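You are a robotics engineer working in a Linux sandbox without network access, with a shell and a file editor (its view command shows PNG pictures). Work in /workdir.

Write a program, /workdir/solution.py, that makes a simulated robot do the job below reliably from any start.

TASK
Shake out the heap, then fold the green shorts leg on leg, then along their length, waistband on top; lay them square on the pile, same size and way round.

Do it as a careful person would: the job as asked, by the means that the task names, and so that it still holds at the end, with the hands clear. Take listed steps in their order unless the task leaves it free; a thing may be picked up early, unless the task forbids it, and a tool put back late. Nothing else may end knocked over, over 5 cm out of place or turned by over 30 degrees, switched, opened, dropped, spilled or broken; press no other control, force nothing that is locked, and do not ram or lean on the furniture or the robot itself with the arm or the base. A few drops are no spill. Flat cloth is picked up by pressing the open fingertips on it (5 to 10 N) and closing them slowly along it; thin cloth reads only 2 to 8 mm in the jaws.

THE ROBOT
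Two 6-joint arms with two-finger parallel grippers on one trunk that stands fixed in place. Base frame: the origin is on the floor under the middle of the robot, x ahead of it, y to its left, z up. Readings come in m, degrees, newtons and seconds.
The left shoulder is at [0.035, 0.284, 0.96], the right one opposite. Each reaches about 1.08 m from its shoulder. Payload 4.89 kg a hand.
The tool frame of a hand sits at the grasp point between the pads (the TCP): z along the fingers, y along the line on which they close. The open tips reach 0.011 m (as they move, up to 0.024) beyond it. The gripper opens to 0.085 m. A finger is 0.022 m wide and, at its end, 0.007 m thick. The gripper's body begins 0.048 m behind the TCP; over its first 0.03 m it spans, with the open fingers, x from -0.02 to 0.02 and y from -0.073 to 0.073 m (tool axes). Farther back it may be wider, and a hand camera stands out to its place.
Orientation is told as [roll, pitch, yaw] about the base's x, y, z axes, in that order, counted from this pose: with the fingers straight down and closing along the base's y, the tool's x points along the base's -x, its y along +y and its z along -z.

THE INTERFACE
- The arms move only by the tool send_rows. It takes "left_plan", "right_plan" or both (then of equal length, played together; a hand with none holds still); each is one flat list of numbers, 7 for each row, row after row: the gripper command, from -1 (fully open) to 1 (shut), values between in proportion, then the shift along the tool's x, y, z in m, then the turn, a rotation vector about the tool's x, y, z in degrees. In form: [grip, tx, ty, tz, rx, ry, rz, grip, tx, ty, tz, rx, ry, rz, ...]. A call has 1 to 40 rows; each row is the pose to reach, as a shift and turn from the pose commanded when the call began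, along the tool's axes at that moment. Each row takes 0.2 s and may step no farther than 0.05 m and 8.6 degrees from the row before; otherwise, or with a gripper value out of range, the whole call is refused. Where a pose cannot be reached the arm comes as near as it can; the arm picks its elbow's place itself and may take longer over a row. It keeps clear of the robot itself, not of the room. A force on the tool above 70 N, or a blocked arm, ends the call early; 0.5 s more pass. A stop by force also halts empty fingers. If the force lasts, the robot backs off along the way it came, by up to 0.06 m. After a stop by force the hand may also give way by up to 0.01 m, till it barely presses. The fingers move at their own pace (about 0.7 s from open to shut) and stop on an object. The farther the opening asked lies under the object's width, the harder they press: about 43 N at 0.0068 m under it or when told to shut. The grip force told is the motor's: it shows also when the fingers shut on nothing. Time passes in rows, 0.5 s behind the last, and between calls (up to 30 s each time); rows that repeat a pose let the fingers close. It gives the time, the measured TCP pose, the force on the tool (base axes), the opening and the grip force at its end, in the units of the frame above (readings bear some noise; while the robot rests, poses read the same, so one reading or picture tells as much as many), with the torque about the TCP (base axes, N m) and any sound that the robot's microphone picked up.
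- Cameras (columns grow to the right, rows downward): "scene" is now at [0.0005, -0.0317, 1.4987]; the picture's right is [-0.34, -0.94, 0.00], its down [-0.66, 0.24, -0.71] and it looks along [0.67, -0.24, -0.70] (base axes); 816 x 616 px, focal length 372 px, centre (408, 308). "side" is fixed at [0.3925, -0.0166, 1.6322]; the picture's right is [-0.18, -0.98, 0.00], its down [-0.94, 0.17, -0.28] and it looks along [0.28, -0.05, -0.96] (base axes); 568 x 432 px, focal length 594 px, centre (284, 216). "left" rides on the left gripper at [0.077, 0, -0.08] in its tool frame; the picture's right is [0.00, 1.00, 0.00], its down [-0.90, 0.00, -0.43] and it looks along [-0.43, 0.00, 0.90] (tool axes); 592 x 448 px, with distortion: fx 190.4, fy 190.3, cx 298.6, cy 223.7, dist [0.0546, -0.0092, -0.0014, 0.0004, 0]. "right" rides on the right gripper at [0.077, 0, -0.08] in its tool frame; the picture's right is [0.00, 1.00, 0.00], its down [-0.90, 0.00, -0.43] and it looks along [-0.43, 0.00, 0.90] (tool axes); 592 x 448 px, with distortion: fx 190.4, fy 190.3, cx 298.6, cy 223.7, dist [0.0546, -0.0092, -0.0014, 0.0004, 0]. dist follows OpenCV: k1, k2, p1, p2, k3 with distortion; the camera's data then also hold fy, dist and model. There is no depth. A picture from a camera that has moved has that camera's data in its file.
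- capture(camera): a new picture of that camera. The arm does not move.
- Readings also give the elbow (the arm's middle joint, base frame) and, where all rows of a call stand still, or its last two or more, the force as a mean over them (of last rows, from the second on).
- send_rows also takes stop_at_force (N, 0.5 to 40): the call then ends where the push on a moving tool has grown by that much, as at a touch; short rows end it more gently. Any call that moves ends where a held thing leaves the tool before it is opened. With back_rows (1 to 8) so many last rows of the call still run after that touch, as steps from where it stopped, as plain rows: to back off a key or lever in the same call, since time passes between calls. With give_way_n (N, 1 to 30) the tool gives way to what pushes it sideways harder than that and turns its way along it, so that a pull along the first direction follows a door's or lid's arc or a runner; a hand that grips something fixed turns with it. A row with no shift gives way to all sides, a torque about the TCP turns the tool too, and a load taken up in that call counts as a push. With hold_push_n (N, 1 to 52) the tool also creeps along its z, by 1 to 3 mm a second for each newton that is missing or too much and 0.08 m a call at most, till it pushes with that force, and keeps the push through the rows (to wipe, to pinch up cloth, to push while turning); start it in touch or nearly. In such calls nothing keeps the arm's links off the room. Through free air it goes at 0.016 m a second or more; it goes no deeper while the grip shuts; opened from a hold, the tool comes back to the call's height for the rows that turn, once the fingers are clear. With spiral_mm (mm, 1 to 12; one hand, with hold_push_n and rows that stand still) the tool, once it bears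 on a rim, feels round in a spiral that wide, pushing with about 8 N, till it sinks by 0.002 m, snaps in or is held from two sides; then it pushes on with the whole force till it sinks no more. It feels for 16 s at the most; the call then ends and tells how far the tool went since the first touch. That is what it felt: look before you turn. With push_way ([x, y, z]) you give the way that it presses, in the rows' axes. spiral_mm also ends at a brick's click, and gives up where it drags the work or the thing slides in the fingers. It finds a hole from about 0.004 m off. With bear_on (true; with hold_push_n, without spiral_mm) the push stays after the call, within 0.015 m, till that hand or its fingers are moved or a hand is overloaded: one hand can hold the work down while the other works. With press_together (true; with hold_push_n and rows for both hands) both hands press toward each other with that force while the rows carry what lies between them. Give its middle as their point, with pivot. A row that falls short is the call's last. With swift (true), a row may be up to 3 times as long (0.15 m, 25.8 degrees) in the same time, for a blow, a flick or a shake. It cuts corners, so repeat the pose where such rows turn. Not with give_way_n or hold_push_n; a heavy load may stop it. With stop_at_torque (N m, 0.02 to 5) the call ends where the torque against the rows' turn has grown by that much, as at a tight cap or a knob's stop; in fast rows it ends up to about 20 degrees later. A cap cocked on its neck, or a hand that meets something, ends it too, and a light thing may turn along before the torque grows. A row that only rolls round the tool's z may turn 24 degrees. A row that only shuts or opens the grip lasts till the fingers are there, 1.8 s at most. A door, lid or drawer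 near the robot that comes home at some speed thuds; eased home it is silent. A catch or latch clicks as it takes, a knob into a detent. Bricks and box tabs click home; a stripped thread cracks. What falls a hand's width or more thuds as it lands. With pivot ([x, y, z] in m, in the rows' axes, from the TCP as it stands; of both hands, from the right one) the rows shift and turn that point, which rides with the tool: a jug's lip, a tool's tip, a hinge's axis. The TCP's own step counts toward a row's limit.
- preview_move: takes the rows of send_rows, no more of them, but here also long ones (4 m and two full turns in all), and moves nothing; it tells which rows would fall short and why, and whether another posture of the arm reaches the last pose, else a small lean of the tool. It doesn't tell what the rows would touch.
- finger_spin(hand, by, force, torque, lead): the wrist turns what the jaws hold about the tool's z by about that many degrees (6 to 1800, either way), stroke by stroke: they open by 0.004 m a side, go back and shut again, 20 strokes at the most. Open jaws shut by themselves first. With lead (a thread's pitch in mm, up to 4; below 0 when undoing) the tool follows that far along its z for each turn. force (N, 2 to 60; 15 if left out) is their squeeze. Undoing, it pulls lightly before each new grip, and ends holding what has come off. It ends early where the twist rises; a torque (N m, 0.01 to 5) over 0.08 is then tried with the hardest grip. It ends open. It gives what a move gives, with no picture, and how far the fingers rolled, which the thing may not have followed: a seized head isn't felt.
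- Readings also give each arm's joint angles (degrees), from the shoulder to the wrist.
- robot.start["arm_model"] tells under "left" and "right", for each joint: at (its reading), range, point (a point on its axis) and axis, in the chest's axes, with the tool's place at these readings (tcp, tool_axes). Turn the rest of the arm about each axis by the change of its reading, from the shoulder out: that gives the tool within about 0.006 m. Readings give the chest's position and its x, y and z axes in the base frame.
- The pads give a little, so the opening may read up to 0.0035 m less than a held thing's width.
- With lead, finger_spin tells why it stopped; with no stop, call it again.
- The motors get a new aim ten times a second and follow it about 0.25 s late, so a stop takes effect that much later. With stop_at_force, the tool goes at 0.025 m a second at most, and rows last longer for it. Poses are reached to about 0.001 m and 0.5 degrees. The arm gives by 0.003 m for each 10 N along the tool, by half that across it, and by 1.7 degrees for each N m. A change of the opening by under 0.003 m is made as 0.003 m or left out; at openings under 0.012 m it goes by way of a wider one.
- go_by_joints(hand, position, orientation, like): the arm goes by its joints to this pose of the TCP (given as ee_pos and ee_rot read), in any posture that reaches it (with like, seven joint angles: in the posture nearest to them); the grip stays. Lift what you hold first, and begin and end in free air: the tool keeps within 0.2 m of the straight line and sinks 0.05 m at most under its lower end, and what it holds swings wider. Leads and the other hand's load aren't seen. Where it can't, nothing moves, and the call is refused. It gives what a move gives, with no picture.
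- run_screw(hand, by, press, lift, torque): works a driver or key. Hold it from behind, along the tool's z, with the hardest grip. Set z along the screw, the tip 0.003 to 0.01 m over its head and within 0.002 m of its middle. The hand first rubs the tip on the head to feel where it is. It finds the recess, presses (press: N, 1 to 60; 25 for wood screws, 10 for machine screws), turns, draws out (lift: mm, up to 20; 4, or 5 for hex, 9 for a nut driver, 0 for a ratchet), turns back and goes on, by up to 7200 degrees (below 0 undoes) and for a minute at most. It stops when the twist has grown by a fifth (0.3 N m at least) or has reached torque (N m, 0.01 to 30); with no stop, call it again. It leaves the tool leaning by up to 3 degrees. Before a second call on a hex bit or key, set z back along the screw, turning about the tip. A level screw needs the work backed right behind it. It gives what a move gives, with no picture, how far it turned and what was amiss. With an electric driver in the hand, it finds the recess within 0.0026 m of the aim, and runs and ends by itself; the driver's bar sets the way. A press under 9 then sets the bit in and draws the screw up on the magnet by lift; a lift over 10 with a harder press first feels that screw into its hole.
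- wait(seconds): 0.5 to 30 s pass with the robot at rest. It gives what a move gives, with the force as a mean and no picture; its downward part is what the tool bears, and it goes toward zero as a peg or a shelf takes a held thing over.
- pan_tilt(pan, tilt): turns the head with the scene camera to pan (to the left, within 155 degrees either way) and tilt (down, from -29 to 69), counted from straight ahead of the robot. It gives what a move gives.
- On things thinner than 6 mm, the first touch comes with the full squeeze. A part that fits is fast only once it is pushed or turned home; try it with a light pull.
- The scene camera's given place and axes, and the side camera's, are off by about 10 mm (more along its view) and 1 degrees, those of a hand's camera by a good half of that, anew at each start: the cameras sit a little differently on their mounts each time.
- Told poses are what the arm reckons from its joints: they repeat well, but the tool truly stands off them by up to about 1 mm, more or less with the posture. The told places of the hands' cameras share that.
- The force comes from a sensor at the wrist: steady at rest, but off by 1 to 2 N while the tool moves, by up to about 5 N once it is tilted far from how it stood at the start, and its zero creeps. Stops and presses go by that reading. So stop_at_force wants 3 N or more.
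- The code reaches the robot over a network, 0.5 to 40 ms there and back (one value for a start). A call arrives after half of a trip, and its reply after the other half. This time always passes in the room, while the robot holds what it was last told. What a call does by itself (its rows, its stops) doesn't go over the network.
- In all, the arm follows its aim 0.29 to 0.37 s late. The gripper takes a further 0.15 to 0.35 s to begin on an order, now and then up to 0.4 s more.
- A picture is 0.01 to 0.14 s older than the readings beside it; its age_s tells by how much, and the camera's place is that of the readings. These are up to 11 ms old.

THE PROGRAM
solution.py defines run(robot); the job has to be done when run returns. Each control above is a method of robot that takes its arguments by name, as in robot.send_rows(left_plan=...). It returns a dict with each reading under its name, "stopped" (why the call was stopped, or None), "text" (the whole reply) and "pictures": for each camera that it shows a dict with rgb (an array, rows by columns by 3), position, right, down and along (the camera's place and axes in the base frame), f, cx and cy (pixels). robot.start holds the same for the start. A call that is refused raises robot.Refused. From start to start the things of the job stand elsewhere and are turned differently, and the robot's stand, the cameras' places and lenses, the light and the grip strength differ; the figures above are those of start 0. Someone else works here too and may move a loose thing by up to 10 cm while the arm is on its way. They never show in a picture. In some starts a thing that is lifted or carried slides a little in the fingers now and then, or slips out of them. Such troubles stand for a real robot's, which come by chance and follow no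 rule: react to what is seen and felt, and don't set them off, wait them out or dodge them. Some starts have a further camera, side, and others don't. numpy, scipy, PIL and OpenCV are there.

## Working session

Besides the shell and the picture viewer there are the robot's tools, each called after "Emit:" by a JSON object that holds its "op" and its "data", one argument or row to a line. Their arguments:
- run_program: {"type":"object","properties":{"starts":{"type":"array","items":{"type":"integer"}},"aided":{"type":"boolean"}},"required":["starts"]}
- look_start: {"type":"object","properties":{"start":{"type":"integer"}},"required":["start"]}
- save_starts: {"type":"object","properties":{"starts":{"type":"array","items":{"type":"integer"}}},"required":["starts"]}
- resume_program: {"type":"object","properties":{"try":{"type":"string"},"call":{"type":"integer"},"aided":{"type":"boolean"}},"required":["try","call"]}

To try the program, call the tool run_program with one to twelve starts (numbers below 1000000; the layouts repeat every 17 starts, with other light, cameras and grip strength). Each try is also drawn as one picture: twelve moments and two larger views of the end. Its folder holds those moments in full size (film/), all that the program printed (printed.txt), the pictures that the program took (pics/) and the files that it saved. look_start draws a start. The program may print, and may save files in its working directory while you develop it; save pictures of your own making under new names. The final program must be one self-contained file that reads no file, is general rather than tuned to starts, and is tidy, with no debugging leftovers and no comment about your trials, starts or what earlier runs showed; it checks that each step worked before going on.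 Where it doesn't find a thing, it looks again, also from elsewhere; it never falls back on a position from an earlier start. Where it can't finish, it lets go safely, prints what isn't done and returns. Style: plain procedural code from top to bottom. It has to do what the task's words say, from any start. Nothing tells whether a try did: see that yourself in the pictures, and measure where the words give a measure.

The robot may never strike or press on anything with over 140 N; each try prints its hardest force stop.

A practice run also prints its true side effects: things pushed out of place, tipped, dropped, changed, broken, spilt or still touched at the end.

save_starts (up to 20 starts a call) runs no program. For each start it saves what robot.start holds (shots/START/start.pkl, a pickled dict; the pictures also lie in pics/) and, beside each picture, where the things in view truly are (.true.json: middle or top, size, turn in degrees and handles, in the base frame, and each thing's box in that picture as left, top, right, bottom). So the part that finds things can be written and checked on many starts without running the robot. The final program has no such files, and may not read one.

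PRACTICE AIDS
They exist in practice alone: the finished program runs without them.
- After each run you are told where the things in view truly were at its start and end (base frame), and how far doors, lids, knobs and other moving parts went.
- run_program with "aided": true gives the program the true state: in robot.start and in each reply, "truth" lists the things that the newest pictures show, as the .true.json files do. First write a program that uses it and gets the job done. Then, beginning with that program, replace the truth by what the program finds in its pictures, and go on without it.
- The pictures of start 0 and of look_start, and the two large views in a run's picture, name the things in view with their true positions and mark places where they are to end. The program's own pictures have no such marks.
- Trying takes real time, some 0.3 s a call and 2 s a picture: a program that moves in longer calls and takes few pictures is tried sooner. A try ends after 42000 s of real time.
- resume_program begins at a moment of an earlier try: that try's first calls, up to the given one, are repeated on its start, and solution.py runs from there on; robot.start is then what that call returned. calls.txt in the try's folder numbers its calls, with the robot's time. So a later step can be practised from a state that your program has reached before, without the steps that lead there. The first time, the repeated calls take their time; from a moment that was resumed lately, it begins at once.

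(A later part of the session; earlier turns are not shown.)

```bash
cd /workdir && sed -n 1,420p src/c_fold.py
```

```text
# ---------------------------------------------------------------- handling cloth

def pinch_pose(h, xy, closing, yaw_near, opening, lean=(0, 0), height=0.002):
    """Both open fingertips on the cloth at xy, to close along the given angle."""
    wanted = wrap(closing - 90, yaw_near, 180)
    for yaw in np.linspace(wanted, wrap(bearing(h, xy), wanted, 180), 5):
        pose = on_tips(h, xy, height, yaw, opening, lean, way(yaw), 42)
        if np.linalg.norm(tips(pose, opening)[:2] - xy) < 0.012:
            return pose
    raise Trouble("the cloth is out of the %s hand's reach" % h)


def pinch(poses, opening, force=7, hover=0.1):
    """Presses the open fingertips on the cloth and closes them slowly; wider again where they catch nothing."""
    go(with_other({h: moved(h, pose, [0, 0, hover]) for h, pose in poses.items()}), opening={h: opening for h in poses})
    empty = list(poses)
    for gap in (opening, opening + 0.012, min(opening + 0.024, OPEN)):
        go({h: poses[h] + [0, 0, 0.015, 0, 0, 0] for h in empty}, {h: poses[h] for h in empty}, opening={h: gap for h in empty})
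        log("at")  #dev
        play({h: [(pose_of(h), row) for row in (gap, gap, gap, gap / 2, 0)] for h in empty}, hold_push_n=force)
        log("pinched")  #dev
        empty = [h for h in poses if width(h) < 0.0008]
        if not empty:
            S["holding"] |= set(poses)
            return
        go(shifted(empty, [0, 0, 0.02]), opening={h: gap for h in empty})
    release({h: [0, 0, 0.02] for h in poses})
    raise Trouble("the fingers catch no cloth")


def release(back, opening=0.035, apart=0.0):
    """Opens and draws the hands out of the cloth, by hand along the given shift, then upward."""
    set_jaws(list(back), opening)
    out = {h: moved(h, pose_of(h), shift) for h, shift in back.items()}
    go(out, {h: moved(h, pose, [0, apart * SIDE[h], 0.12]) for h, pose in out.items()})
    log("released")  #dev


def smooth_out(outward):
    """Undoes a pinch: the inner fingertips stay on the cloth while the outer ones stroke its corners flat."""
    paths = {}
    for h, angle in outward.items():
        now = pose_of(h)
        paths[h] = [(on_tips(h, tips(now)[:2] + gap / 2 * way(angle), 0.002, now[3], gap, now[4:]), gap)
                    for gap in (0.004, 0.014, 0.024, 0.034, 0.044)]
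    S["holding"] -= set(outward)
    play(paths)
    log("smoothed")  #dev


def shake(hands, depth, times):
    low, high = shifted(hands, [0, 0, -depth]), shifted(hands, [0, 0, 0])
    play({h: [(pose[h], 0) for pose in (low, low, high, high) * times] for h in hands}, swift=True)
    log("shaken")  #dev


def between_hands():
    return tips(pose_of("left")) - tips(pose_of("right"))


def stretch(longest):
    """Parts the hands till the cloth between them is just taut; returns that distance."""
    line = between_hands()

    def pull():
        return np.subtract(S["reading"]["right_force"], S["reading"]["left_force"]) @ unit(line) / 2

    slack, more = min(pull(), 2.0), longest - np.linalg.norm(line)
    if more > 0.004:
        go({h: moved(h, pose_of(h), SIDE[h] * more / 2 * unit(line)) for h in HANDS}, stop_at_force=3.5)
    log("stretched %.3f %.1f" % (np.linalg.norm(between_hands()), pull() - slack))  #dev
    return np.linalg.norm(between_hands()) - 0.0012 * max(pull() - slack, 0)


def pair(frame, u, span, height, yaws, lean=0):
    """Both hands side by side across a frame, as near to u as they reach; they point inward when they are close."""
    inward = np.clip((0.29 - span) / 0.007, 0, 22)
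    for back in np.arange(0, 0.3, 0.02) * np.sign(to_base(frame, [u, 0])[0] - 0.6):
        spots = {h: to_base(frame, [u - back, SIDE[h] * span / 2]) for h in HANDS}
        poses = {h: on_tips(h, spots[h], height, np.clip(frame[2] + yaws[h], *bearing(h, spots[h]) + np.array([-135, 135])), 0,
                            lean * way(frame[2]) + inward * way(frame[2] - 90 * SIDE[h])) for h in HANDS}
        if all(np.linalg.norm(tips(poses[h])[:2] - spots[h]) < 0.002 for h in HANDS):
            break
    return poses


def mirrored(yaw):
    return {h: yaw * SIDE[h] for h in HANDS}


def held_frame():
    """The frame between the two hands, with the left one on its left, and their distance."""
    line = between_hands()[:2]
    return np.r_[tips(pose_of("left"))[:2] - line / 2, wrap(heading(line) - 90)], np.linalg.norm(line)


def carry(frame, u, height, yaws):
    """The stations that take the cloth in both hands up to a place, without changing their distance."""
    start, span = held_frame()
    end = np.r_[to_base(frame, [u, 0]), frame[2]]
    low = {h: tips(pose_of(h))[2] - S["table"] for h in HANDS}
    turns = {h: pose_of(h)[3] - start[2] for h in HANDS}
    stations = []
    for share in (0.25, 0.5, 0.75, 1):
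        turned = {h: turns[h] + share * (yaws[h] - turns[h]) for h in HANDS}
        poses = {h: pair(start + share * (end - start), 0, span, low[h] + share ** 0.7 * (height - low[h]), turned)[h] for h in HANDS}
        stations.append(poses)
    return stations


def let_go():
    """Clears the hands; what they still hold is laid out where the work place has the most room."""
    if len(S["holding"]) == 2:
        set_jaws(["right"], 0.05)
    idle = [h for h in HANDS if h not in S["holding"]]
    set_jaws(idle, 0.05)
    go({h: reachable(h, pose_of(h)[:2] + [0, 0.05 * SIDE[h]], max(pose_of(h)[2] - S["table"], 0.2), pose_of(h)[3]) for h in idle},
       {h: parked(h) for h in idle})
    for h in list(S["holding"]):
        frame, now = S["flat"], pose_of(h)
        v = max(np.arange(-0.15, 0.11, 0.05), key=lambda v: free_distance(to_base(frame, [[-0.1, v], [-0.25, v]])).min())
        go({h: reachable(h, now[:2], max(now[2] - S["table"], 0.5), now[3])},
           *[{h: reachable(h, to_base(frame, [u, v]), height, frame[2])} for u, height in ((-0.1, 0.65), (-0.28, 0.08))])
        release({h: [0, 0, 0.05]}, OPEN)
        S["shorts"] = to_base(frame, [-0.18, v])


def take_off_pile():
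    S["stacked"] = False
    spot = to_base(S["pile"], [0.07, -0.12])
    pinch({"left": pinch_pose("left", spot, S["pile"][2], S["pile"][2] - 90, 0.06, height=PILE_HEIGHT + 0.015)}, 0.06)
    let_go()


# ---------------------------------------------------------------- shaking out

def shorts_in(picture, xy, half=0.55, step=0.0025):
    """The outline of the shorts in a picture, or None."""
    rings = [ring for ring in outlines(without_pile(picture), xy, S["table"] + 0.006, half, step)
             if edge_distance(ring.mean(0)) > -0.03]
    return rings[0] if rings else None


def see_shorts(distance, yaw=0.0, h=None):
    """The outline of the shorts on the table."""
    for xy in (S["shorts"], S["work"], S["work"] + [-0.15, -0.15], S["work"] + [0.1, 0.3]):
        for _ in range(2):
            ring = shorts_in(look(xy, distance, yaw, h), xy)
            if ring is None or area(ring) < 0.015:
                break
            S["shorts"] = (ring.max(0) + ring.min(0)) / 2
            if np.linalg.norm(S["shorts"] - xy) < 0.09:
                return ring
            xy = S["shorts"]
        else:
            return ring
    raise Trouble("the shorts are not seen")


def take_tip(ring, score, h=None, ahead=None, yaw=None):
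    """Pinches the tip of an outline that has the best score among those that lie free and within reach."""
    reach = np.min([np.linalg.norm(ring - BASE[hand], axis=1) for hand in ([h] if h else HANDS)], 0)
    score = score - 3 * np.maximum(0.01 - free_distance(ring), 0) - 3 * np.maximum(reach - (1.0 if h else 0.9), 0)
    index = np.argmax(score - 3 * np.maximum(0.08 - wall_distance(ring), 0))
    tip = ring[index]
    inward = unit(ring[np.arange(index - 14, index + 15) % len(ring)].mean(0) - tip)
    h = h or nearer_hand(tip)
    across = heading(inward) if ahead is None else ahead + np.clip(wrap(heading(inward) - ahead), -35, 35)
    S["tips"].append(tip)
    pinch({h: pinch_pose(h, tip + 0.028 * inward, across + 90, bearing(h, tip) if yaw is None else yaw, 0.05, height=0.003)}, 0.05)
    return h


def hanging_length(h):
    """About how far the cloth hangs down from a hand, as the head sees it."""
    picture = without_pile(take("scene"))
    hand = pose_of(h)[:3]
    ahead = unit(hand[:2] - picture["position"][:2])
    side, drop = np.meshgrid(np.arange(-0.2, 0.2, 0.005), np.arange(0, 0.8, 0.005))
    plane = np.concatenate([hand[:2] + side[..., None] * [-ahead[1], ahead[0]], hand[2] - drop[..., None]], -1)
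    pixels = project(picture, plane).astype(np.float32)
    mask = (cv2.remap(picture["green"], pixels[..., 0], pixels[..., 1], cv2.INTER_LINEAR) > 0.5).astype(np.uint8)
    count, labels = cv2.connectedComponents(cv2.morphologyEx(mask, cv2.MORPH_CLOSE, np.ones((7, 3), np.uint8)))
    sizes = np.bincount(labels[drop < 0.4], minlength=count + 1)[1:]
    if sizes.max() < 60:
        raise Trouble("no cloth is seen hanging from the %s hand" % h)
    return float(np.clip(drop[labels == 1 + np.argmax(sizes)].max(), 0.3, 0.68))


def take_lowest_point(h, twist):
    """Shakes the shorts from one hand, trails their lowest point on the table and takes it with the other."""
    other, away = OTHER[h], 90 * SIDE[h]
    frame = best_place([(-0.1, 0, 0.03), (0.03, 0.1, 0.03), (0.03, -0.1, 0.03), (0.3, 0, 0)],
                       [(other, -0.05, 0, 0.9), (h, -0.03, 0, 0.88), (h, 0.35, 0, 0.9)], away + np.arange(-30, 31, 15), away)[0]
    yaw, top = twist * SIDE[h], to_base(frame, [-0.03, 0])
    go({h: reachable(h, (pose_of(h)[:2] + top) / 2, 0.35, (pose_of(h)[3] + yaw) / 2), other: parked(other)},
       {h: reachable(h, top, 0.78, yaw)}, opening={other: OPEN})
    shake([h], 0.1, 2)
    length = hanging_length(h)
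    log("hang %.3f" % length)  #dev
    yaw_other, u = (frame[2], 0.04) if twist < 0 else (frame[2] + 180 * SIDE[other], -0.1)
    go({h: reachable(h, top, length, yaw)},
       {h: reachable(h, to_base(frame, [0.34, 0]), max(length - 0.25, 0.1), yaw, -20 * way(frame[2])),
        other: reachable(other, to_base(frame, [u, 0]), 0.27, yaw_other)})
    for _ in range(3):
        ring = shorts_in(take(other), to_base(frame, [0.1, 0]), 0.35)
        height = pose_of(h)[2] - S["table"]
        if ring is not None and (height < 0.13 or to_frame(frame, ring)[:, 0].min() < to_frame(frame, pose_of(h)[:2])[0] - 0.2):
            return take_tip(ring, -to_frame(frame, ring)[:, 0], other, frame[2], yaw_other)
        further = {h: moved(h, pose_of(h), np.r_[0.07 * way(frame[2]), -min(0.12, height - 0.08)])}
        if ring is None:
            further = {hand: moved(hand, pose_of(hand), shift) for hand, shift in
                       ((h, [0, 0, -min(0.08, height - 0.08)]), (other, np.r_[0.08 * way(frame[2]), 0.03]))}
        go(further)
    raise Trouble("the trailing end is not seen")


def spread(yaws):
    """Shakes the shorts between the hands and lays them down, their lowest part far away; returns where that lies."""
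    frame = S["flat"]
    go(*carry(frame, -0.25, 0.58, yaws))
    span = stretch(0.57)
    shake(HANDS, 0.08, 1)
    take("scene")  #dev
    extra = 0.1 * (span < 0.45)
    go(pair(frame, 0, span, 0.455 + extra, yaws, 20), pair(frame, -0.32, span, 0.2 + extra, yaws, 15))
    log("spread")  #dev
    ring = shorts_in(take("scene"), S["work"])
    uv = np.array([[-0.1, 0]]) if ring is None else to_frame(frame, ring)
    far = uv[:, 0].max()
    back = np.clip(far + 0.1, 0, 0.11)
    rise = 1.2 * np.clip(far - back - 0.03, 0, 0.15)
    go(pair(frame, -0.32 - back, span - 0.02, 0.11 + extra + rise, yaws, 15))
    log("far %.2f" % far)  #dev
    take("scene")  #dev
    return np.array([np.clip(far, -0.2, -0.02) - 0.04, uv[uv[:, 0] > far - 0.1, 1].mean()])


def find_waist(picture, ring):
    """The waistband's edge from its left corner to its right one, or None.

    It is straight, has its seam as a thin dark line beside it and the body of the shorts behind it.
    """
    ahead, behind = np.roll(ring, -6, 0) - ring, ring - np.roll(ring, 6, 0)
    bend = wrap(heading(ahead.T) - heading(behind.T))
    inward = way(heading((ahead + behind).T) + 90).T
    depths = BAND + np.arange(-0.018, 0.0221, 0.002)
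    light = sample(picture, "light", ring[:, None] + inward[:, None] * depths[:, None], S["table"] + 0.005)
    light = sum(np.roll(light, k, 0) for k in range(-2, 3)) / 5
    dip = (np.minimum(light[:, :-6], light[:, 6:]) - light[:, 3:-3]).max(1)
    seam = np.clip((dip - 0.005) / 0.012, 0, 1)
    corners = np.nonzero((bend > 35) & (bend >= np.max([np.roll(bend, k) for k in range(-5, 6)], 0)))[0]
    best, waist = 0.75, None
    for first in corners:
        for last in corners:
            index = np.arange(first, last + 1 + len(ring) * (last < first))[::-1] % len(ring)
            edge = ring[index]
            chord, frame = np.linalg.norm(edge[0] - edge[-1]), waist_frame(edge)
            if not 0.31 < chord < 0.42 or len(index) > chord / 0.004 * 1.2 or abs(wrap(frame[2] - S["flat"][2])) > 60:
                continue
            crook = np.abs(to_frame(frame, edge)[:, 0]).max()
            body = to_base(frame, np.stack(np.meshgrid(-np.arange(0.03, 0.12, 0.01), np.linspace(-0.45, 0.45, 20) * chord), -1))
            filled = sample(picture, "green", body, S["table"] + 0.005).mean()
            score = seam[index[6:-6]].mean() - 2 * abs(chord - 0.375) - 25 * max(crook - 0.042, 0) - 3 * (1 - filled)
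            log("edge %.2f seam %.2f chord %.3f crook %.3f filled %.2f" % (score, seam[index[6:-6]].mean(), chord, crook, filled))  #dev
            if score > best:
                best, waist = score, edge
    dev_waist(waist, best)  #dev
    return waist


def waist_frame(edge):
    """The frame between the corners of the waistband; u runs away from the legs."""
    return np.r_[(edge[0] + edge[-1]) / 2, heading(edge[0] - edge[-1]) - 90]


def corner(ring, angle):
    """The index of the point of an outline that lies farthest along an angle."""
    return np.argmax(ring @ way(angle))


def open_up():
    """Shakes out the heap and changes the hold from corner to corner until the waistband lies open; returns its frame.

    Held by both hems, the shorts lay their waistband down. Held otherwise, they lay down a hem, which is taken next.
    """
    ring = see_shorts(0.6)
    log("see heap")  #dev
    tried = sum(np.linalg.norm(ring - tip, axis=1) < 0.04 for tip in S["tips"])
    h = take_tip(ring, np.linalg.norm(ring - ring.mean(0), axis=1) - 0.2 * tried)
    h = take_lowest_point(h, -50)
    set_jaws([OTHER[h]], OPEN)
    take_lowest_point(h, 70)
    frame, yaws = S["flat"], mirrored(70)
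    for _ in range(4):
        low = spread(yaws)
        h = "left" if low[1] > 0 else "right"
        release({h: np.r_[0.03 * way(frame[2] + 90 * SIDE[h]), 0.04]}, OPEN)
        xy = to_base(frame, [low[0] - 0.03, low[1] / 2])
        picture = look(xy, 0.36, frame[2], h)
        ring = shorts_in(picture, xy, 0.4, 0.002)
        log("see spread")  #dev
        if ring is None:
            raise Trouble("the spread shorts are not seen")
        edge = find_waist(picture, ring)
        if edge is not None:
            release({OTHER[h]: [0, 0, 0.04]}, OPEN)
            return waist_frame(edge)
        take_tip(ring, to_frame(frame, ring)[:, 0], h, frame[2] + 180, frame[2])
        yaws = {h: 0, OTHER[h]: np.clip(wrap(yaws[OTHER[h]] + 180, 10 * SIDE[h]), -135, 135)}
    raise Trouble("the waistband does not show")


def waist_corners(ring, angle):
    return {h: ring[corner(ring, angle + 45 * SIDE[h])] for h in HANDS}


def lay_flat(corners):
    """Takes the waistband by both corners, shakes the shorts and lays them out, the legs toward the robot."""
    frame, yaws = S["flat"], mirrored(-45)
    angle = heading(corners["left"] - corners["right"]) - 90
    inward = {h: angle - 130 * SIDE[h] for h in HANDS}
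    pinch({h: pinch_pose(h, corners[h] + 0.03 * way(inward[h]), inward[h], angle + yaws[h], 0.044) for h in HANDS}, 0.044)
    for turn in S["variant"]:  #dev
        yaws = mirrored(turn)
        go(*carry(frame, -0.4, 0.6, yaws))
        span = stretch(2 * WAIST - 0.018)
        shake(HANDS, 0.12, 2)
        take("scene")  #dev
        go(*[pair(frame, u, span, height, mirrored(turn + share * (-42 - turn)), lean) for u, height, lean, share in
             ((-0.52, 0.46, 0, 0), (-0.26, 0.23, -10, 0), (-0.07, 0.06, -10, 0.6), (-0.025, 0.02, 0, 1), (-0.025, 0.004, 0, 1))])
        take("scene"), log("laid %d" % turn)  #dev
    smooth_out({h: frame[2] + 50 * SIDE[h] for h in HANDS})
    release({h: [0, 0, 0.03] for h in HANDS}, 0.044)


def crossings(points, axis, value):
    """Where an outline crosses the line on which one coordinate has this value: the other one, sorted."""
    side = points[:, axis] > value
    found = np.sort(points[side != np.roll(side, 1), 1 - axis])
    if not len(found):
        raise Trouble("the shorts do not lie as expected")
    return found


def see_flat():
    """The outline of the spread shorts, the frame of their waistband and, by side, the inner and outer edge of the leg."""
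    S["shorts"] = to_base(S["flat"], [-LENGTH / 2, 0])
    ring = see_shorts(0.56, S["flat"][2], "left")
    frame = waist_frame(list(waist_corners(ring, S["flat"][2]).values()))
    edges = crossings(to_frame(frame, ring), 0, -0.41)
    inner = {h: edges[SIDE[h] * edges > SIDE[h] * edges.mean()] for h in HANDS}
    legs = {h: np.sort(SIDE[h] * inner[h])[[0, -1]] if len(inner[h]) > 1 else np.r_[0, SIDE[h] * inner[h]] for h in HANDS}
    log("see flat %.3f %s" % (area(ring), [leg.round(3).tolist() for leg in legs.values()]))  #dev
    return ring, frame, legs


def stroke_outward(h, frame, inner):
    """Strokes over a leg, just clear of a single layer, which turns back an edge that lies folded on it."""
    outward = frame[2] + 90 * SIDE[h]
    stations = []
    for u, start in ((-0.41, inner + 0.08), (-0.26, 0.12)):
        line = to_base(frame, [[u, SIDE[h] * v] for v in start + np.arange(0, 0.19, 0.01)])
        line = line[pile_distance(line) > min(0.03, pile_distance(line[0]) - 0.001)]
        stations += [{h: on_tips(h, xy, height, outward - 180 * SIDE[h], 0, 15 * way(outward))}
                     for xy, height in ((line[0], 0.05), (line[0], 0.006), (line[-1], 0.006), (line[-1], 0.05))]
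    go(with_other({h: moved(h, stations[0][h], [0, 0, 0.05])}), opening={h: 0})
    go(*stations, step=0.03)
    log("stroked " + h)  #dev


def shake_out():
    """Leaves the shorts spread flat, and returns their outline."""
    frame = open_up()
    xy = to_base(frame, [-0.05, 0])
    ring = shorts_in(look(xy, 0.42, frame[2], "left"), xy, 0.4, 0.002)
    if ring is None:
        raise Trouble("the waistband is not seen")
    corners = waist_corners(ring, frame[2])
    dev_corners(corners)  #dev
    if not 0.29 < np.linalg.norm(corners["left"] - corners["right"]) < 0.43:
        raise Trouble("the corners of the waistband are not seen")
    lay_flat(corners)
    ring, frame, legs = see_flat()
    narrow = [h for h in HANDS if np.ptp(legs[h]) < 0.24]
    for h in narrow:
        stroke_outward(h, frame, legs[h][0])
    if narrow:
        ring, frame, legs = see_flat()
    demand(area(ring) > 0.203 and min(map(np.ptp, legs.values())) > 0.22, "the shorts do not lie flat")
    return ring


# ---------------------------------------------------------------- folding

def turning_over(poses, ends, yaws, leans):
    """The stations of an arc from the pinching poses to the given places, turns and leans."""
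    stations = []
    for share, rise in ((0.1, 0.25), (0.3, 0.65), (0.5, 0.85), (0.7, 0.65), (0.9, 0.25), (1, 0.08), (1, 0)):
        station = {}
        for h, pose in poses.items():
            line = ends[h] - tips(pose)[:2]
            station[h] = on_tips(h, ends[h] - (1 - share) * line, 0.01 + rise * np.linalg.norm(line) / 2, pose[3] + share * (yaws[h] - pose[3]),
                                 0.026 * share, pose[4:] + share ** 2 * (leans[h] - pose[4:]), most=50)
        stations.append(station)
    return stations


def fold_leg_on_leg(ring):
    """Turns the left half over onto the right one, by its corners at the waistband and at the hem.

    The pinched edge arrives doubled back; the opened fingers stroke it outward.
    """
    angle, opening = S["flat"][2], 0.042
    waist = waist_corners(ring, angle)
    dev_corners(waist)  #dev
    hem = corner(ring, angle + 135)
    while edge_distance(ring[hem]) < 0.005 and np.linalg.norm(ring[hem] - waist["left"]) > 0.36:
```

```bash
cd /workdir && sed -n 420,560p src/c_fold.py; cat src/z_dev.py; cat build.sh mk.sh ed.py
```

```text
    while edge_distance(ring[hem]) < 0.005 and np.linalg.norm(ring[hem] - waist["left"]) > 0.36:
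        hem -= 1
    length = np.linalg.norm(ring[hem] - waist["left"])
    other_hem = waist["right"] + length * unit(ring[corner(ring, angle - 135)] - waist["right"])
    starts = {"left": to_base(np.r_[waist["left"], angle], [-0.018, -0.022]), "right": to_base(np.r_[ring[hem], angle], [0.03, -0.016])}
    ends = {"left": to_base(np.r_[waist["right"], angle], [-0.026, 0.048]), "right": to_base(np.r_[other_hem, angle], [0.03, 0.05])}
    yaws = {"left": angle - 40, "right": angle + 90}
    end_yaws = {"left": angle + 40, "right": angle + 90}
    out = {"left": way(angle - 50), "right": way(angle - 90)}
    end_leans = {h: 15 * out[h] for h in HANDS}
    plans = []
    for leans in ((10, 15), (20, 20), (20, 30), (25, 37)):
        poses = {h: pinch_pose(h, starts[h], yaws[h] - 90, yaws[h], opening, lean * way(yaws[h])) for h, lean in zip(HANDS, leans)}
        stations = turning_over(poses, ends, end_yaws, end_leans)
        plans.append((min(0.035, *map(arm_gap, [poses] + stations)), poses, stations))
    _, poses, stations = max(plans, key=lambda plan: plan[0])
    log("fold plan %s" % [round(float(plan[0]), 3) for plan in plans])  #dev
    pinch(poses, opening, hover=0.05)
    go(*stations, step=0.04)
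    take("scene"), log("folded")  #dev
    release({h: np.r_[0.06 * out[h], 0] for h in HANDS}, 0.026)


def see_half():
    """The frame of the once folded shorts, at the waistband's end of their fold, and their outline in it."""
    frame = S["flat"]
    S["shorts"] = to_base(frame, [-LENGTH / 2, -0.13])
    ring = see_shorts(0.53, frame[2], "left")
    take("scene")  #dev
    uv = to_frame(frame, ring)
    top = uv[:, 0].max()
    far, near = (crossings(uv, 0, top - u)[-1] for u in (0.07, 0.25))
    frame = np.r_[to_base(frame, [top - 0.07, far]), frame[2] + heading([0.18, far - near])]
    uv = to_frame(frame, ring)
    frame[:2] = to_base(frame, [np.mean([crossings(uv, 1, v)[-1] for v in (-0.04, -0.09, -0.14)]), 0])
    uv = to_frame(frame, ring)
    widths = np.array([np.ptp(crossings(uv, 0, u)) for u in (-0.04, -RISE, -0.38)])
    log("see half %s %s %s %.3f" % (widths.round(3), uv.min(0).round(3), uv.max(0).round(3), area(ring)))  #dev
    if np.abs(widths - [WAIST, HIP, HIP + 0.015]).max() > 0.06:
        raise Trouble("the legs do not lie on each other")
    return frame, uv


def fold_onto_pile(frame, uv, flat):
    """Lifts the shorts across their crotch, so that waist and legs hang together, and lays them on the pile.

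    The right hand keeps inside the outline that the shorts had when flat, so that it takes the lower half too.
    """
    edge, fold = crossings(uv, 0, 0.02 - RISE)[[0, -1]]
    lower_edge = crossings(to_frame(frame, flat), 0, 0.02 - RISE)[0]
    sides = np.array([np.clip(lower_edge + 0.018, edge + 0.025, edge + 0.05), fold - 0.03])
    log("sides %s edge %.3f lower %.3f" % (sides.round(3), edge, lower_edge))  #dev
    span, yaws = np.ptp(sides), mirrored(-90)
    line = np.r_[to_base(frame, [-RISE, sides.mean()]), frame[2]]
    poses = pair(line, 0, span, 0.02, yaws)
    pinch({h: pinch_pose(h, tips(poses[h])[:2], line[2], poses[h][3], 0.072, poses[h][4:], 0.004) for h in HANDS}, 0.072, 10)
    go(pair(line, 0, span, 0.34, yaws), step=0.035)
    span = stretch(span + 0.012)
    take("scene"), log("pack up")  #dev
    stations = laying(S["pile"], span)
    go(stations[0], step=0.035)
    S["stacked"] = True
    go(*stations[1:], step=0.03)
    take("scene"), log("on pile")  #dev
    release({h: np.r_[-0.04 * way(S["pile"][2]), 0.025] for h in HANDS}, 0.045, 0.1)


def check_stack():
    """Sees that the shorts do not stick out over the pile."""
    middle = to_base(S["pile"], MIDDLE)
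    rings = outlines(look(middle, 0.45, S["pile"][2], "left"), middle, S["table"] + PILE_HEIGHT + 0.005)
    if not rings:
        raise Trouble("the pile is not seen")
    uv = to_frame(S["pile"], min(rings, key=lambda ring: np.linalg.norm(ring.mean(0) - middle)))
    take("scene"), log("see stacked %s %s" % (uv.min(0).round(3), uv.max(0).round(3)))  #dev
    demand((np.abs(uv - MIDDLE) - SIZE / 2).max() < 0.022, "the shorts stick out over the pile")


# ---------------------------------------------------------------- the job

def fold_and_stack():
    slide_pile(S["aside"], 0.03)
    flat = shake_out()
    fold_leg_on_leg(flat)
    bring_pile_near(to_base(*see_half()))
    fold_onto_pile(*see_half(), flat)
    check_stack()
    if S["variant"] == VC and S["reading"]["time"] < 275: take_off_pile(), see_shorts(0.6), log("see taken off")  #dev


def keep_trying():
    """Does the job; after a step that did not work, it starts over from the heap."""
    for attempt in range(10):
        try:
            if attempt:
                let_go()
            if S["stacked"]:
                take_off_pile()
            fold_and_stack()
            return
        except Trouble as trouble:
            log("trouble %s" % trouble)  #dev
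            if S["reading"]["time"] > S["abort"]: raise  #dev
            if S["reading"]["time"] > PATIENCE:
                raise
    raise Trouble("too many attempts failed")


def tidy_up():
    """Leaves the hands empty and the pile in its own place."""
    if S["holding"] or min(pose_of(h)[2] for h in HANDS) < S["table"] + 0.15:
        let_go()
    if S["offset"].any():
        slide_pile(np.zeros(2), 0.025)
    log("end offset %s" % S["offset"].round(3))  #dev


def run(robot):
    S.update({"robot": robot, "reading": robot.start, "holding": set(), "wood": {}, "tips": [], "table": 0.0, "stacked": False,
              "opening": {h: OPEN for h in HANDS}, "camera shift": np.zeros(2), "offset": np.zeros(2)})
    dev_begin()  #dev
    try:
        survey()
        make_room()
        keep_trying()
    except Trouble as trouble:
        print("Not done:", trouble)
    except Cap: return print("cap")  #dev
    try:
        tidy_up()
    except Trouble as trouble:
        set_jaws(HANDS, OPEN)
        print("Not tidied up:", trouble)


#dev-begin
LAYOUTS = [(0.713, -0.07), (0.767, 0.003), (0.792, -0.047), (0.692, -0.054), (0.499, -0.086), (0.671, -0.013), (0.702, 0.03), (0.694, 0.039), (0.709, -0.038), (0.68, -0.016), (0.449, -0.303), (0.51, -0.073), (0.569, -0.062), (0.573, 0.204), (0.802, 0.126), (0.523, 0.044), (0.781, 0.09)]
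VA, VB, VC = [-70, -100, -30], [-100, -70, -30], [-85, -115, -85]
VARIANTS = {2: VA, 14: VB, 16: VC, 0: VA, 1: VB, 4: VC, 7: VA, 10: VB, 12: VC, 6: VA, 9: VB, 3: VC}


class Cap(Exception): pass


def truth(name="hiking"):
    for t in S["reading"].get("truth") or []:
        if name in t["name"]:
            S["truth", name] = t
            break
    return S.get(("truth", name))


def dev_begin():
    S["t0"], S["n"], S["log"], S["variant"] = time.time(), 0, open("log.txt", "w"), VA
    S["abort"], S["cap"] = 130, 235
    if truth():
        k = int(np.argmin(np.linalg.norm(np.array(LAYOUTS) - truth()["centre"][:2], axis=1)))
        S["variant"] = VARIANTS.get(k, VA)
        log("layout %d variant %s" % (k, S["variant"]))


def log(tag):
    r = S["reading"]
    S["tag"] = re.sub(r"\W+", "", tag.split()[0])
    print("[%s] real %.0f t %.1f" % (tag, time.time() - S["t0"], r["time"]), *["| %s %s f %s w %.4f" % (h[0], pose_of(h).round(3).tolist(), r[h + "_force"], width(h)) for h in HANDS], file=S["log"], flush=True)
    if r["time"] > S.get("cap", 275) and tag.startswith(("spread", "shaken")): raise Cap()
    t = truth()
    if t:
        print("    H", t["own_corners"][:2], "W", t["own_corners"][2:], "neck", t["neck"], "open", t["lies_open"], "top", t["top_z"], "corners", t["corners"], file=S["log"], flush=True)


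def keep(picture, camera):
    S["n"] += 1
    with open("snap_%02d_%s_%s.pkl" % (S["n"], camera, S.get("tag")), "wb") as f:
        pickle.dump({**picture, "truth": truth(), "S": {k: S.get(k) for k in ("table", "pile", "edges", "wood", "flat", "shorts", "work", "offset", "camera shift")}, "reading": {k: v for k, v in S["reading"].items() if k not in ("pictures", "truth")}}, f)
    print("    snap", S["n"], camera, file=S["log"], flush=True)


def dev_waist(edge, best):
    t = truth()
    if edge is None:
        log("no waist")
    elif t:
        W = np.array(t["own_corners"])[2:, :2]
        log("waist %.2f error %s" % (best, np.linalg.norm(edge[[0, -1], None] - W, axis=2).min(1).round(3)))


def dev_corners(corners):
    t = truth()
    if t:
        W = np.array(t["own_corners"])[2:, :2]
        log("corners %s" % [(c - W[np.argmin(np.linalg.norm(W - c, axis=1))]).round(3).tolist() for c in corners.values()])
#dev-end
cat src/a_core.py src/b_survey.py src/c_fold.py src/z_dev.py > solution.py
python mock3.py "$@" 2>&1 | cut -c1-200 | sed 's/stacking cost//' | awk '/^    /{printf "%s |", $0; next}{print; }' | sed 's/  */ /g; s/bring_pile_near//g'
A,B,C,Z='src/a_core.py','src/b_survey.py','src/c_fold.py','src/z_dev.py'
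def sub(path, old, new, count=1):
    s=open(path).read()
    assert s.count(old)>=1,(path,old)
    open(path,'w').write(s.replace(old,new,count))
def cut(path, a, b, new):
    s=open(path).read();i=s.index(a);k=s.index(b,i) if b else len(s)
    open(path,'w').write(s[:i]+new+s[k:])
```

```bash
cd /workdir && cat src/b_survey.py; cat hc.py; cat pl.py; cat tv.py; ls
```

```text
# ---------------------------------------------------------------- the table, the pile and the heap

def cloth_level(pictures):
    """The height at which the green things of different pictures fall on each other."""
    xy = grid([0.7, 0.15], 0.8, 0.01)
    levels = np.arange(0.5, 1.0, 0.01)
    scores = []
    for z in levels:
        green = [sample(p, "green", xy, z) * sample(p, "free", xy, z) for p in pictures]
        free = [sample(p, "free", xy, z) for p in pictures]
        pairs = [(i, k) for i in range(len(pictures)) for k in range(i)]
        both = sum((green[i] * green[k]).sum() for i, k in pairs)
        either = sum((np.maximum(green[i], green[k]) * free[i] * free[k]).sum() for i, k in pairs)
        scores.append(both / (either + 50))
    return levels[np.argmax(scores)]


def find_things(pictures, z):
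    """The frame of the pile and the middle of the heap; None for what is not seen."""
    things = [ring for p in pictures for ring in outlines(p, [0.7, 0.15], z, 0.9, 0.004) if 0.02 < area(ring) < 0.2]
    fits = [match(ring, PACK, range(0, 360, 45)) for ring in things]
    if not fits or min(error for _, error in fits) > 0.012:
        return None, None
    pile = min(fits, key=lambda fit: fit[1])[0]
    middle = to_base(pile, PACK.mean(0))
    others = np.array([ring.mean(0) for ring in things if np.linalg.norm(ring.mean(0) - middle) > 0.22])
    if not len(others):
        return pile, None
    votes = np.linalg.norm(others[:, None] - others, axis=2) < 0.12
    return pile, others[votes[np.argmax(votes.sum(1))]].mean(0)


def pile_distance(xy, pile=None):
    """How far places lie outside the pile and the board under it."""
    beyond = np.abs(to_frame(S["pile"] if pile is None else pile, xy) - MIDDLE) - BOARD
    return np.linalg.norm(np.maximum(beyond, 0), axis=-1) + np.minimum(beyond.max(-1), 0)


def find_edges(pictures, heap):
    """The table's edges, as (outward normal, offset): the first long sharp lines around the heap and the pile."""
    step, bins = 0.005, 150
    middle = (2 * heap + to_base(S["pile"], PACK.mean(0))) / 3
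    xy = grid(middle, bins * step, step)
    maps = []
    for p in pictures:
        bare = (sample(p, "free", xy, S["table"]) > 0.99) & (sample(p, "green", xy, S["table"]) < 0.01)
        bare = cv2.erode((bare & (pile_distance(xy) > 0)).astype(np.uint8), np.ones((9, 9), np.uint8)) > 0
        fine, coarse, tint = (np.stack(np.gradient(cv2.GaussianBlur(sample(p, layer, xy, S["table"]), (0, 0), blur)), -1)[bare]
                              for layer, blur in (("light", 0.7), ("light", 3.5), ("warmth", 1.0)))
        fine *= (np.linalg.norm(fine, axis=-1) > 1.7 * np.linalg.norm(coarse, axis=-1))[:, None]
        maps.append(((fine / 0.025, tint / 0.06), xy[bare] - middle))

    def lines(angle):
        """By picture and distance: along what share of a line the brightness or the colour jumps."""
        shares = []
        for slopes, place in maps:
            across = place @ way(angle)
            near = (np.abs(place @ way(angle + 90)) < 0.35) & (across > 0) & (across < bins * step)
            index = (across[near] / step).astype(int)
            count = np.bincount(index, minlength=bins)
            jumps = [np.clip(slope[near] @ way(angle), -1, 1) for slope in slopes]
            total = np.max([np.abs(np.bincount(index, jump, minlength=bins)) for jump in jumps], 0)
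            shares.append(np.where(count > 40, total / np.maximum(count, 70), np.nan))
        return np.array(shares)

    angles = np.arange(0, 90, 1.0)
    angle = angles[np.argmax([sum(np.nansum(lines(a + k) ** 2) for k in (0, 90, 180, 270)) for a in angles])]
    edges = []
    for outward in angle + np.arange(0, 360, 90):
        shares = lines(outward)
        spread = cv2.dilate(np.nan_to_num(shares), np.ones((1, 7)))
        votes = (spread.max(0) + spread.sum(0) / np.maximum(np.isfinite(shares).sum(0), 2)) / 2
        offsets = middle @ way(outward) + (np.arange(bins) + 0.5) * step
        inside = max(heap @ way(outward) + 0.12, (to_base(S["pile"], PACK) @ way(outward)).max())
        strong = np.nonzero((votes > 0.57) & (offsets > inside))[0]
        if len(strong):
            edges.append((way(outward), offsets[strong[0]] + 3 * step))
    return edges


def edge_distance(xy):
    """How far places lie inside the table's edges."""
    return np.min([offset - xy @ normal for normal, offset in S["edges"]] + [np.ones(xy.shape[:-1])], 0)


def wall_distance(xy):
    """How far places lie before the table's far edge, where a wall may stand."""
    return np.min([offset - xy @ normal for normal, offset in S["edges"] if normal[0] > 0.5 and offset > 0.6]
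                  + [np.ones(xy.shape[:-1])], 0)


def free_distance(xy):
    return np.minimum(edge_distance(xy), pile_distance(xy))


def best_place(spots, hands, angles, liked, later=None):
    """The frame that best keeps spots (u, v, margin) on free table and points (hand, u, v, reach) within reach.

    Its axis also keeps clear of a later place of the pile. Returns it with a measure of how badly it does so.
    """
    x, y, angle = (a.ravel() for a in np.meshgrid(np.arange(0.3, 1.1, 0.01), np.arange(-0.6, 0.7, 0.01), angles))
    origin, along, left = np.c_[x, y], way(angle).T, way(angle + 90).T
    spots = np.vstack([spots, np.mean(spots, 0) + [0, 0, 0.07]])
    lacks = [margin - free_distance(origin + u * along + v * left) for u, v, margin in spots]
    if later is not None:
        lacks += [2 * (0.01 - pile_distance(origin + u * along, later)) for u in np.linspace(-LENGTH, 0, 5)]
    for h, u, v, reach in hands:
        place = origin + u * along + v * left
        distance = np.linalg.norm(place - BASE[h], axis=1)
        lacks += [2 * (distance - reach), 0.38 - distance, 2 * (0.1 - wall_distance(place))]
    cost = np.exp(np.array(lacks) / 0.025).sum(0) + 0.5 * ((angle - liked) / 30) ** 2
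    return np.r_[origin[cost.argmin()], angle[cost.argmin()]], cost.min()


def touch_table(xy, level):
    """Feels the height of the table at a bare spot."""
    h = nearer_hand(xy)
    S["table"] = level
    go({h: reachable(h, xy, 0.07, 0), OTHER[h]: parked(OTHER[h])}, opening={h: OPEN})
    if not go(shifted([h], [0, 0, -0.17]), stop_at_force=4):
        raise Trouble("no table is felt")
    go({h: pose_of(h)}, {h: pose_of(h)}, {h: pose_of(h)}, hold_push_n=4)
    pose = pose_of(h)
    S["table"] = pose[2] + axes(pose)[2, 2] * tip_length(OPEN) + 0.001
    log("touched %.4f" % S["table"])  #dev
    go({h: moved(h, pose, [0, 0, 0.2])})


def nearer_hand(xy):
    return min(HANDS, key=lambda h: np.linalg.norm(xy - BASE[h]))


def look(xy, distance, yaw=0.0, h=None):
    """A picture from above; the other hand steps aside unless it holds cloth."""
    h = h or nearer_hand(xy)
    poses = []
    for lean in range(0, 50, 5):
        pose = np.r_[0, 0, 0, wrap(yaw, bearing(h, xy), 180), lean * way(bearing(h, xy))]
        pose[:3] = np.r_[xy, S["table"]] - axes(pose) @ [0.077 - 0.1 * distance, 0, distance - 0.08]
        poses.append(pose)
    pose = max(poses, key=lambda pose: min(posture(h, pose)[0], 0))
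    go(with_other({h: pose}), opening={h: OPEN})
    return take(h)


def look_at_pile(yaw=None):
    """Finds the pile anew from above, and returns that picture."""
    for distance in (0.45, 0.6):
        middle = to_base(S["pile"], MIDDLE)
        picture = look(middle, distance, S["pile"][2] if yaw is None else yaw, "left")
        rings = outlines(picture, middle, S["table"] + PILE_HEIGHT)
        fits = [match(ring, PACK, S["pile"][2] + np.array([-25, 0, 25])) for ring in rings
                if np.linalg.norm(ring.mean(0) - middle) < 0.2]
        if fits: log("pile %s %.4f" % (fits[0][0].round(3), fits[0][1]))  #dev
        if fits and min(error for _, error in fits) < 0.015:
            S["pile"] = min(fits, key=lambda fit: fit[1])[0]
            break
    return picture


def true_left_camera():
    """Sees the pile from two sides, which tells how the left hand's camera sits on its mount."""
    terms, middles = [], []
    for turn in (75, -75):
        look_at_pile(bearing("left", to_base(S["pile"], MIDDLE)) + turn)
        R = axes(pose_of("left"))
        terms.append(np.c_[np.eye(2), np.outer(R[:2, 2] / R[2, 2], R[2, :2]) - R[:2, :2]])
        middles.append(to_base(S["pile"], MIDDLE))
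    middle, shift = np.linalg.solve(np.vstack(terms), np.concatenate(middles)).reshape(2, 2)
    log("camera shift %s" % shift.round(4))  #dev
    if np.linalg.norm(shift) < 0.025:
        S["camera shift"] = shift
        S["pile"][:2] += middle - middles[1]


def survey():
    """Finds the table, the pile and the heap."""
    for x, y, z, pan in ((0.6, 0.07, 1.25, 0), (0.65, 0.3, 1.3, 25), (0.65, -0.2, 1.3, -25)):
        go({h: np.r_[x, y + 0.28 * SIDE[h], z, 0, -5, 0] for h in HANDS}, opening={h: OPEN for h in HANDS})
        S["reading"] = S["robot"].pan_tilt(pan=pan, tilt=40)
        pictures = [take(camera) for camera in ("left", "right", "scene")]
        level = cloth_level(pictures)
        S["pile"], heap = find_things(pictures, level)
        if heap is not None:
            break
    else:
        raise Trouble("the heap and the pile are not both seen")
    S["table"], S["work"], S["shorts"] = level - 0.02, heap, heap
    xy = grid(heap, 0.5, 0.02).reshape(-1, 2)
    S["edges"] = find_edges(pictures, heap)
    room = np.minimum(free_distance(xy), np.linalg.norm(xy - heap, axis=1) - 0.15)
    reach = np.min([np.linalg.norm(xy - BASE[h], axis=1) for h in HANDS], 0)
    touch_table(xy[np.argmax(np.minimum(room, 0.09) - np.maximum(np.abs(reach - 0.68) - 0.2, 0) - 0.01 * reach)], level)
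    true_left_camera()
    S["edges"] = find_edges(pictures, heap)
    log("survey level %.2f pile %s edges %s work %s" % (level, S["pile"].round(3), [(round(heading(n)), round(float(o), 2)) for n, o in S["edges"]], S["work"]))  #dev


# ---------------------------------------------------------------- the pile

def push_pile(shift):
    """Pushes the board at one edge with shut fingers, on a line through its middle, and notes how far it went."""
    pile = S["pile"]
    push = to_frame(pile, pile[:2] + shift)
    axis = np.argmax(np.abs(push))
    push[1 - axis] = np.clip(push[1 - axis], -0.45 * abs(push[axis]), 0.45 * abs(push[axis]))
    shift, facing = to_base(pile, push) - pile[:2], pile[2] + heading(np.eye(2)[axis] * push)
    touch = to_base(pile, MIDDLE - push * (BOARD[axis] + 0.002) / abs(push[axis]))
    spots = touch - 0.03 * unit(shift), touch + shift
    nearer = nearer_hand(touch + shift / 2 + [0, 0.1])
    for h in (nearer, OTHER[nearer]):
        start, end = (on_tips(h, xy, 0.003, facing, 0, 4 * way(facing), way(facing + 90), 45) for xy in spots)
        if np.abs(np.array([tips(start)[:2], tips(end)[:2]]) - spots).max() < 0.012:
            break
    else:
        raise Trouble("the edge of the pile is out of reach")
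    go(with_other({h: moved(h, start, [0, 0, 0.14])}), opening={h: 0})
    go({h: start + [0, 0, 0.075, 0, 0, 0]})
    if go({h: start}, stop_at_force=10) and pose_of(h)[2] > start[2] + 0.005:
        raise Trouble("something lies beside the pile")
    go({h: end}, step=0.02)
    log("pushed %s" % shift.round(3))  #dev
    back = end - np.r_[0.03 * way(facing), 0, 0, 0, 0]
    go({h: back}, {h: moved(h, back, [0, 0, 0.15])})
    S["pile"] = pile + np.r_[shift, 0]
    look_at_pile()
    S["offset"] = S["offset"] + to_base(S["pile"], MIDDLE) - to_base(pile, MIDDLE)


def slide_pile(offset, within):
    """Slides the pile till it stands by this offset from its own place."""
    look_at_pile()
    for _ in range(4):
        if np.linalg.norm(offset - S["offset"]) < within:
            return
        push_pile(offset - S["offset"])
    raise Trouble("the pile does not slide")


def laying(pile, span):
    """The stations that lay the shorts on the pile from their second fold, the waistband far away."""
    frame = np.r_[to_base(pile, [0, -0.045 - span / 2]), pile[2]]
    return [pair(frame, u, span, PILE_HEIGHT + height, mirrored(-90), lean) for u, height, lean in
            ((0.28, 0.29, 0), (0.285, 0.245, 10), (0.165, 0.14, 20), (0.065, 0.05, 30), (0.03, 0.012, 30))]


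def stacking_shift(ring):
    """The least shift of the pile after which both hands reach over all of it, clear of an outline."""
    places = []
    for u in np.arange(-7, 14) * 0.02:
        for v in np.arange(-28, 1) * 0.02:
            pile = np.r_[to_base(S["pile"], [u, v]), S["pile"][2]]
            overhang = -edge_distance(to_base(pile, MIDDLE + BOARD * [[-1, -1], [-1, 1], [1, -1], [1, 1]])).min()
            gap = pile_distance(ring, pile).min()
            reach = np.linalg.norm(to_base(pile, [0.285, -0.265]) - BASE["right"])
            pull = np.linalg.norm(to_base(pile, MIDDLE + [BOARD[0] - u, 0]) - BASE["left"]) if u < 0 else 0.0
            if reach < 1.06 and overhang < 0.09:
                lacks = 3 * max(reach - 1.02, 0) + 10 * max(0.015 - gap, 0) + 5 * max(pull - 0.88, 0)
                back = to_frame(S["pile"], pile[:2] + S["offset"])
                places.append((np.abs([[u, v], back]).mean(0) @ [1.5, 1] + 0.3 * bool(u or v) + lacks, pile))
    for cost, pile in sorted(places, key=lambda place: place[0]):
        stations = laying(pile, 0.22)
        stations.append({h: pose + np.r_[-0.04 * way(pile[2]), 0.025, 0, 0, 0] for h, pose in stations[-1].items()})
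        shift = pile[:2] - S["pile"][:2]
        if (min(map(arm_gap, stations)) > (0.025 if shift.any() else 0.008)
                and all(pose[4:] @ way(pile[2]) > 5 for pose in stations[-1].values())):
            log("stacking cost %.2f %s" % (cost, to_frame(S["pile"], pile[:2]).round(2)))  #dev
            return shift
    raise Trouble("the pile is out of reach")


def bring_pile_near(ring):
    look_at_pile()
    for _ in range(5):
        shift = stacking_shift(ring)
        if not shift.any():
            return
        push_pile(shift)
    raise Trouble("the pile does not come within reach")


def flat_place(later=None):
    """The frame in which the shorts are to lie flat, and how far the pile has to go aside for them."""
    spots = [(u, side * v, margin) for u, v, margin in ((0, 0.2, 0.02), (-RISE, 0.28, -0.01), (-0.44, 0.28, -0.03)) for side in (1, -1)]
    hands = [("left", 0, 0.17, 0.99), ("right", 0, -0.17, 1.03), ("left", 0, -0.19, 1.06), ("left", -0.37, 0.17, 1.0),
             ("right", -0.44, 0.27, 1.04), ("right", -0.46, -0.28, 1.0)]
    home, places = S["pile"], []
    for distance in (0, 0.05, 0.1, 0.15, 0.2):
        offset = distance * way(home[2] + 90)
        S["pile"] = home + np.r_[offset, 0]
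        frame, cost = best_place(spots, hands, np.arange(-30, 26, 5), 7, later)
        if not distance or np.linalg.norm(to_base(S["pile"], [MIDDLE[0], 0.06]) - BASE["left"]) < 0.98:
            places.append((cost + (distance > 0) + 4 * distance, frame, offset))
    S["pile"] = home
    log("places %s" % [(round(float(c), 1), f.round(2).tolist()) for c, f, _ in places])  #dev
    return min(places, key=lambda place: place[0])[1:]


def make_room():
    """Plans the work place so that the pile can later come within reach beside the once folded shorts."""
    fold = to_base(flat_place()[0], np.linspace([0, 0], [-LENGTH, 0], 10))
    S["flat"], S["aside"] = flat_place(S["pile"] + np.r_[stacking_shift(fold), 0])
    S["work"] = to_base(S["flat"], [-0.2, 0])
    S["reading"] = S["robot"].pan_tilt(pan=float(heading(S["work"])), tilt=36)
import sys,re,glob,pickle,cv2,numpy as np
sys.path.insert(0,'/workdir')
import solution as so
rows=[]
for run in sys.argv[1].split(','):
  for f in sorted(glob.glob(f'runs/{run}_start*/snap_*_scene_spread.pkl')):
    d=f.split('/snap')[0];n=int(f.split('snap_')[1][:2])-1
    p=pickle.load(open(glob.glob(f'{d}/snap_{n:02d}_*')[0],'rb'));so.S.update(p['S']);so.S['reading']=p['reading'];p=so.without_pile(so.analyse(p,'scene'))
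    fr,span=so.held_frame();top=so.tips(so.pose_of('left'))[2]
    v,drop=np.meshgrid(np.arange(-.36,.36,.005),np.arange(0,.7,.005))
    pl=np.concatenate([so.to_base(fr,np.stack([0*v,v],-1)),top-drop[...,None]],-1);px=so.project(p,pl).astype(np.float32)
    g=(cv2.remap(p['green'],px[...,0],px[...,1],1)>.5).astype(np.uint8)
    k,lab=cv2.connectedComponents(cv2.morphologyEx(g,cv2.MORPH_CLOSE,np.ones((7,3),np.uint8)));g=lab==1+np.argmax(np.bincount(lab[drop<.4])[1:])
    c=np.array(p['truth']['own_corners']);held='';idx=[]
    for h in so.HANDS:
        e=np.linalg.norm(c-p['reading'][h+'_ee_pos'],axis=1);held+='HHWW'[e.argmin()];idx.append(e.argmin())
    dep=top-c[:,2];cv=so.to_frame(fr,c[:,:2])[:,1]
    W=dep[2:][np.argsort(-cv[2:])]
    F=[p['reading'][h+'_force'][2] for h in so.HANDS]
    rows.append((held,'%s#%d'%(d.split('start')[1],n),'span %.2f area %.3f'%(span,g.sum()*25e-6),'cen %+.3f low %+.3f'%(v[g].mean(),np.average(v[g],weights=drop[g])),'D %.2f true %.2f'%(drop[g].max(),dep.max()),'W(l,r) %.2f %.2f'%tuple(W),'sag %.2f'%drop[g&(abs(v)<.02)].min() if (g&(abs(v)<.02)).any() else ''))
for r in sorted(rows): print(*r)
import sys,re
# pl.py run starts : one line of events per start
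for s in sys.argv[2].split(','):
    out=[];L=open(f'runs/{sys.argv[1]}_start{s}/log.txt').read().split('\n')
    for i,l in enumerate(L):
        m=re.match(r'\[(.*)\] real (\d+) t ([\d.]+).*?w ([\d.-]+).*w ([\d.-]+)',l)
        if m:
            t=m[1];o=re.search(r'open ([\d.]+)',L[i+1])
            if t in('at','shaken','released') or t.startswith(('survey','touched','edge','gaps','stop stopped in row','pile ','camera','places','fold plan','stacking')):continue
            if t=='pinched': t='P(%.0f,%.0f)'%(float(m[4])*1e3,float(m[5])*1e3)
            if t.startswith('close'): t=t[:10]
            if t.startswith('see'): t='\n   %s t%.0f #%s %s'%(t,float(m[3]),n,o[1] if o else '')
            out.append(t.replace('the tool','').replace('  ',' ')[:70]);real=m[2]
        elif l.startswith('    snap'): n=l.split()[1]
    print('==',s,'real',real,'; '.join(out))
import sys,glob,pickle,cv2,numpy as np
sys.path.insert(0,'/workdir')
import solution as so
from mont import mont
# tv.py cols px run start:n,n : rectified top views (pile frame for stacked, else flat frame)
cols,size,run=int(sys.argv[1]),int(sys.argv[2]),sys.argv[3]
ims=[];lab=[]
for a in sys.argv[4:]:
    s,ns=a.split(':')
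    for n in ns.split(','):
        pile=n.endswith('p');n=n.rstrip('p')
        f=glob.glob(f'runs/{run}_start{s}/snap_{int(n):02d}_*.pkl')[0]
        p=pickle.load(open(f,'rb'));S=p['S'];so.S.update(S);p=so.analyse(p,f.split('_')[3])
        if pile: fr=S['pile'];c=so.MIDDLE;half=.25;z=S['table']+.05
        else: fr=S['flat'];c=np.array([-.22,0]);half=.36;z=S['table']+.006
        m=np.linspace(half,-half,size)
        xy=so.to_base(fr,np.stack(np.meshgrid(m,m,indexing='ij'),-1)+c)
        im=so.sample(p,'rgb',xy,z)[...,::-1].astype(np.float32)
        g=np.median(im[so.sample(p,'green',xy,z)>.5]) if (so.sample(p,'green',xy,z)>.5).any() else 100
        im=np.clip(im*120/g,0,255).astype(np.uint8).copy()
        px=lambda uv:((half-(np.array(uv)-c))/(2*half)*(size-1))[...,::-1].round().astype(np.int32)
        if pile: cv2.polylines(im,[px(so.PACK)],True,(0,0,255),1)
        t=p.get('truth')
        if t:
            for k,q in enumerate(t['own_corners']+[t['neck']]): cv2.circle(im,tuple(px(so.to_frame(fr,q[:2])).tolist()),3,[(255,0,0),(255,0,0),(0,255,255),(0,255,255),(255,0,255)][k],-1)
        ims.append(im);lab.append(s+' '+f.split('snap_')[1][:-4])
mont(ims,cols,1,'tmp/a.png',lab)
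base.py
build.sh
crop.py
e1.py
e2.py
e3.py
e4.py
ed.py
fl.py
geo.py
hc.py
hp.py
hs.py
mk.sh
mock.py
mock2.py
mock3.py
mont.py
pics
pl.py
plog.py
runs
shots
sm.py
sn.py
solution.py
sp.py
src
start0
te.py
tmp
tv.py
wz.py
```

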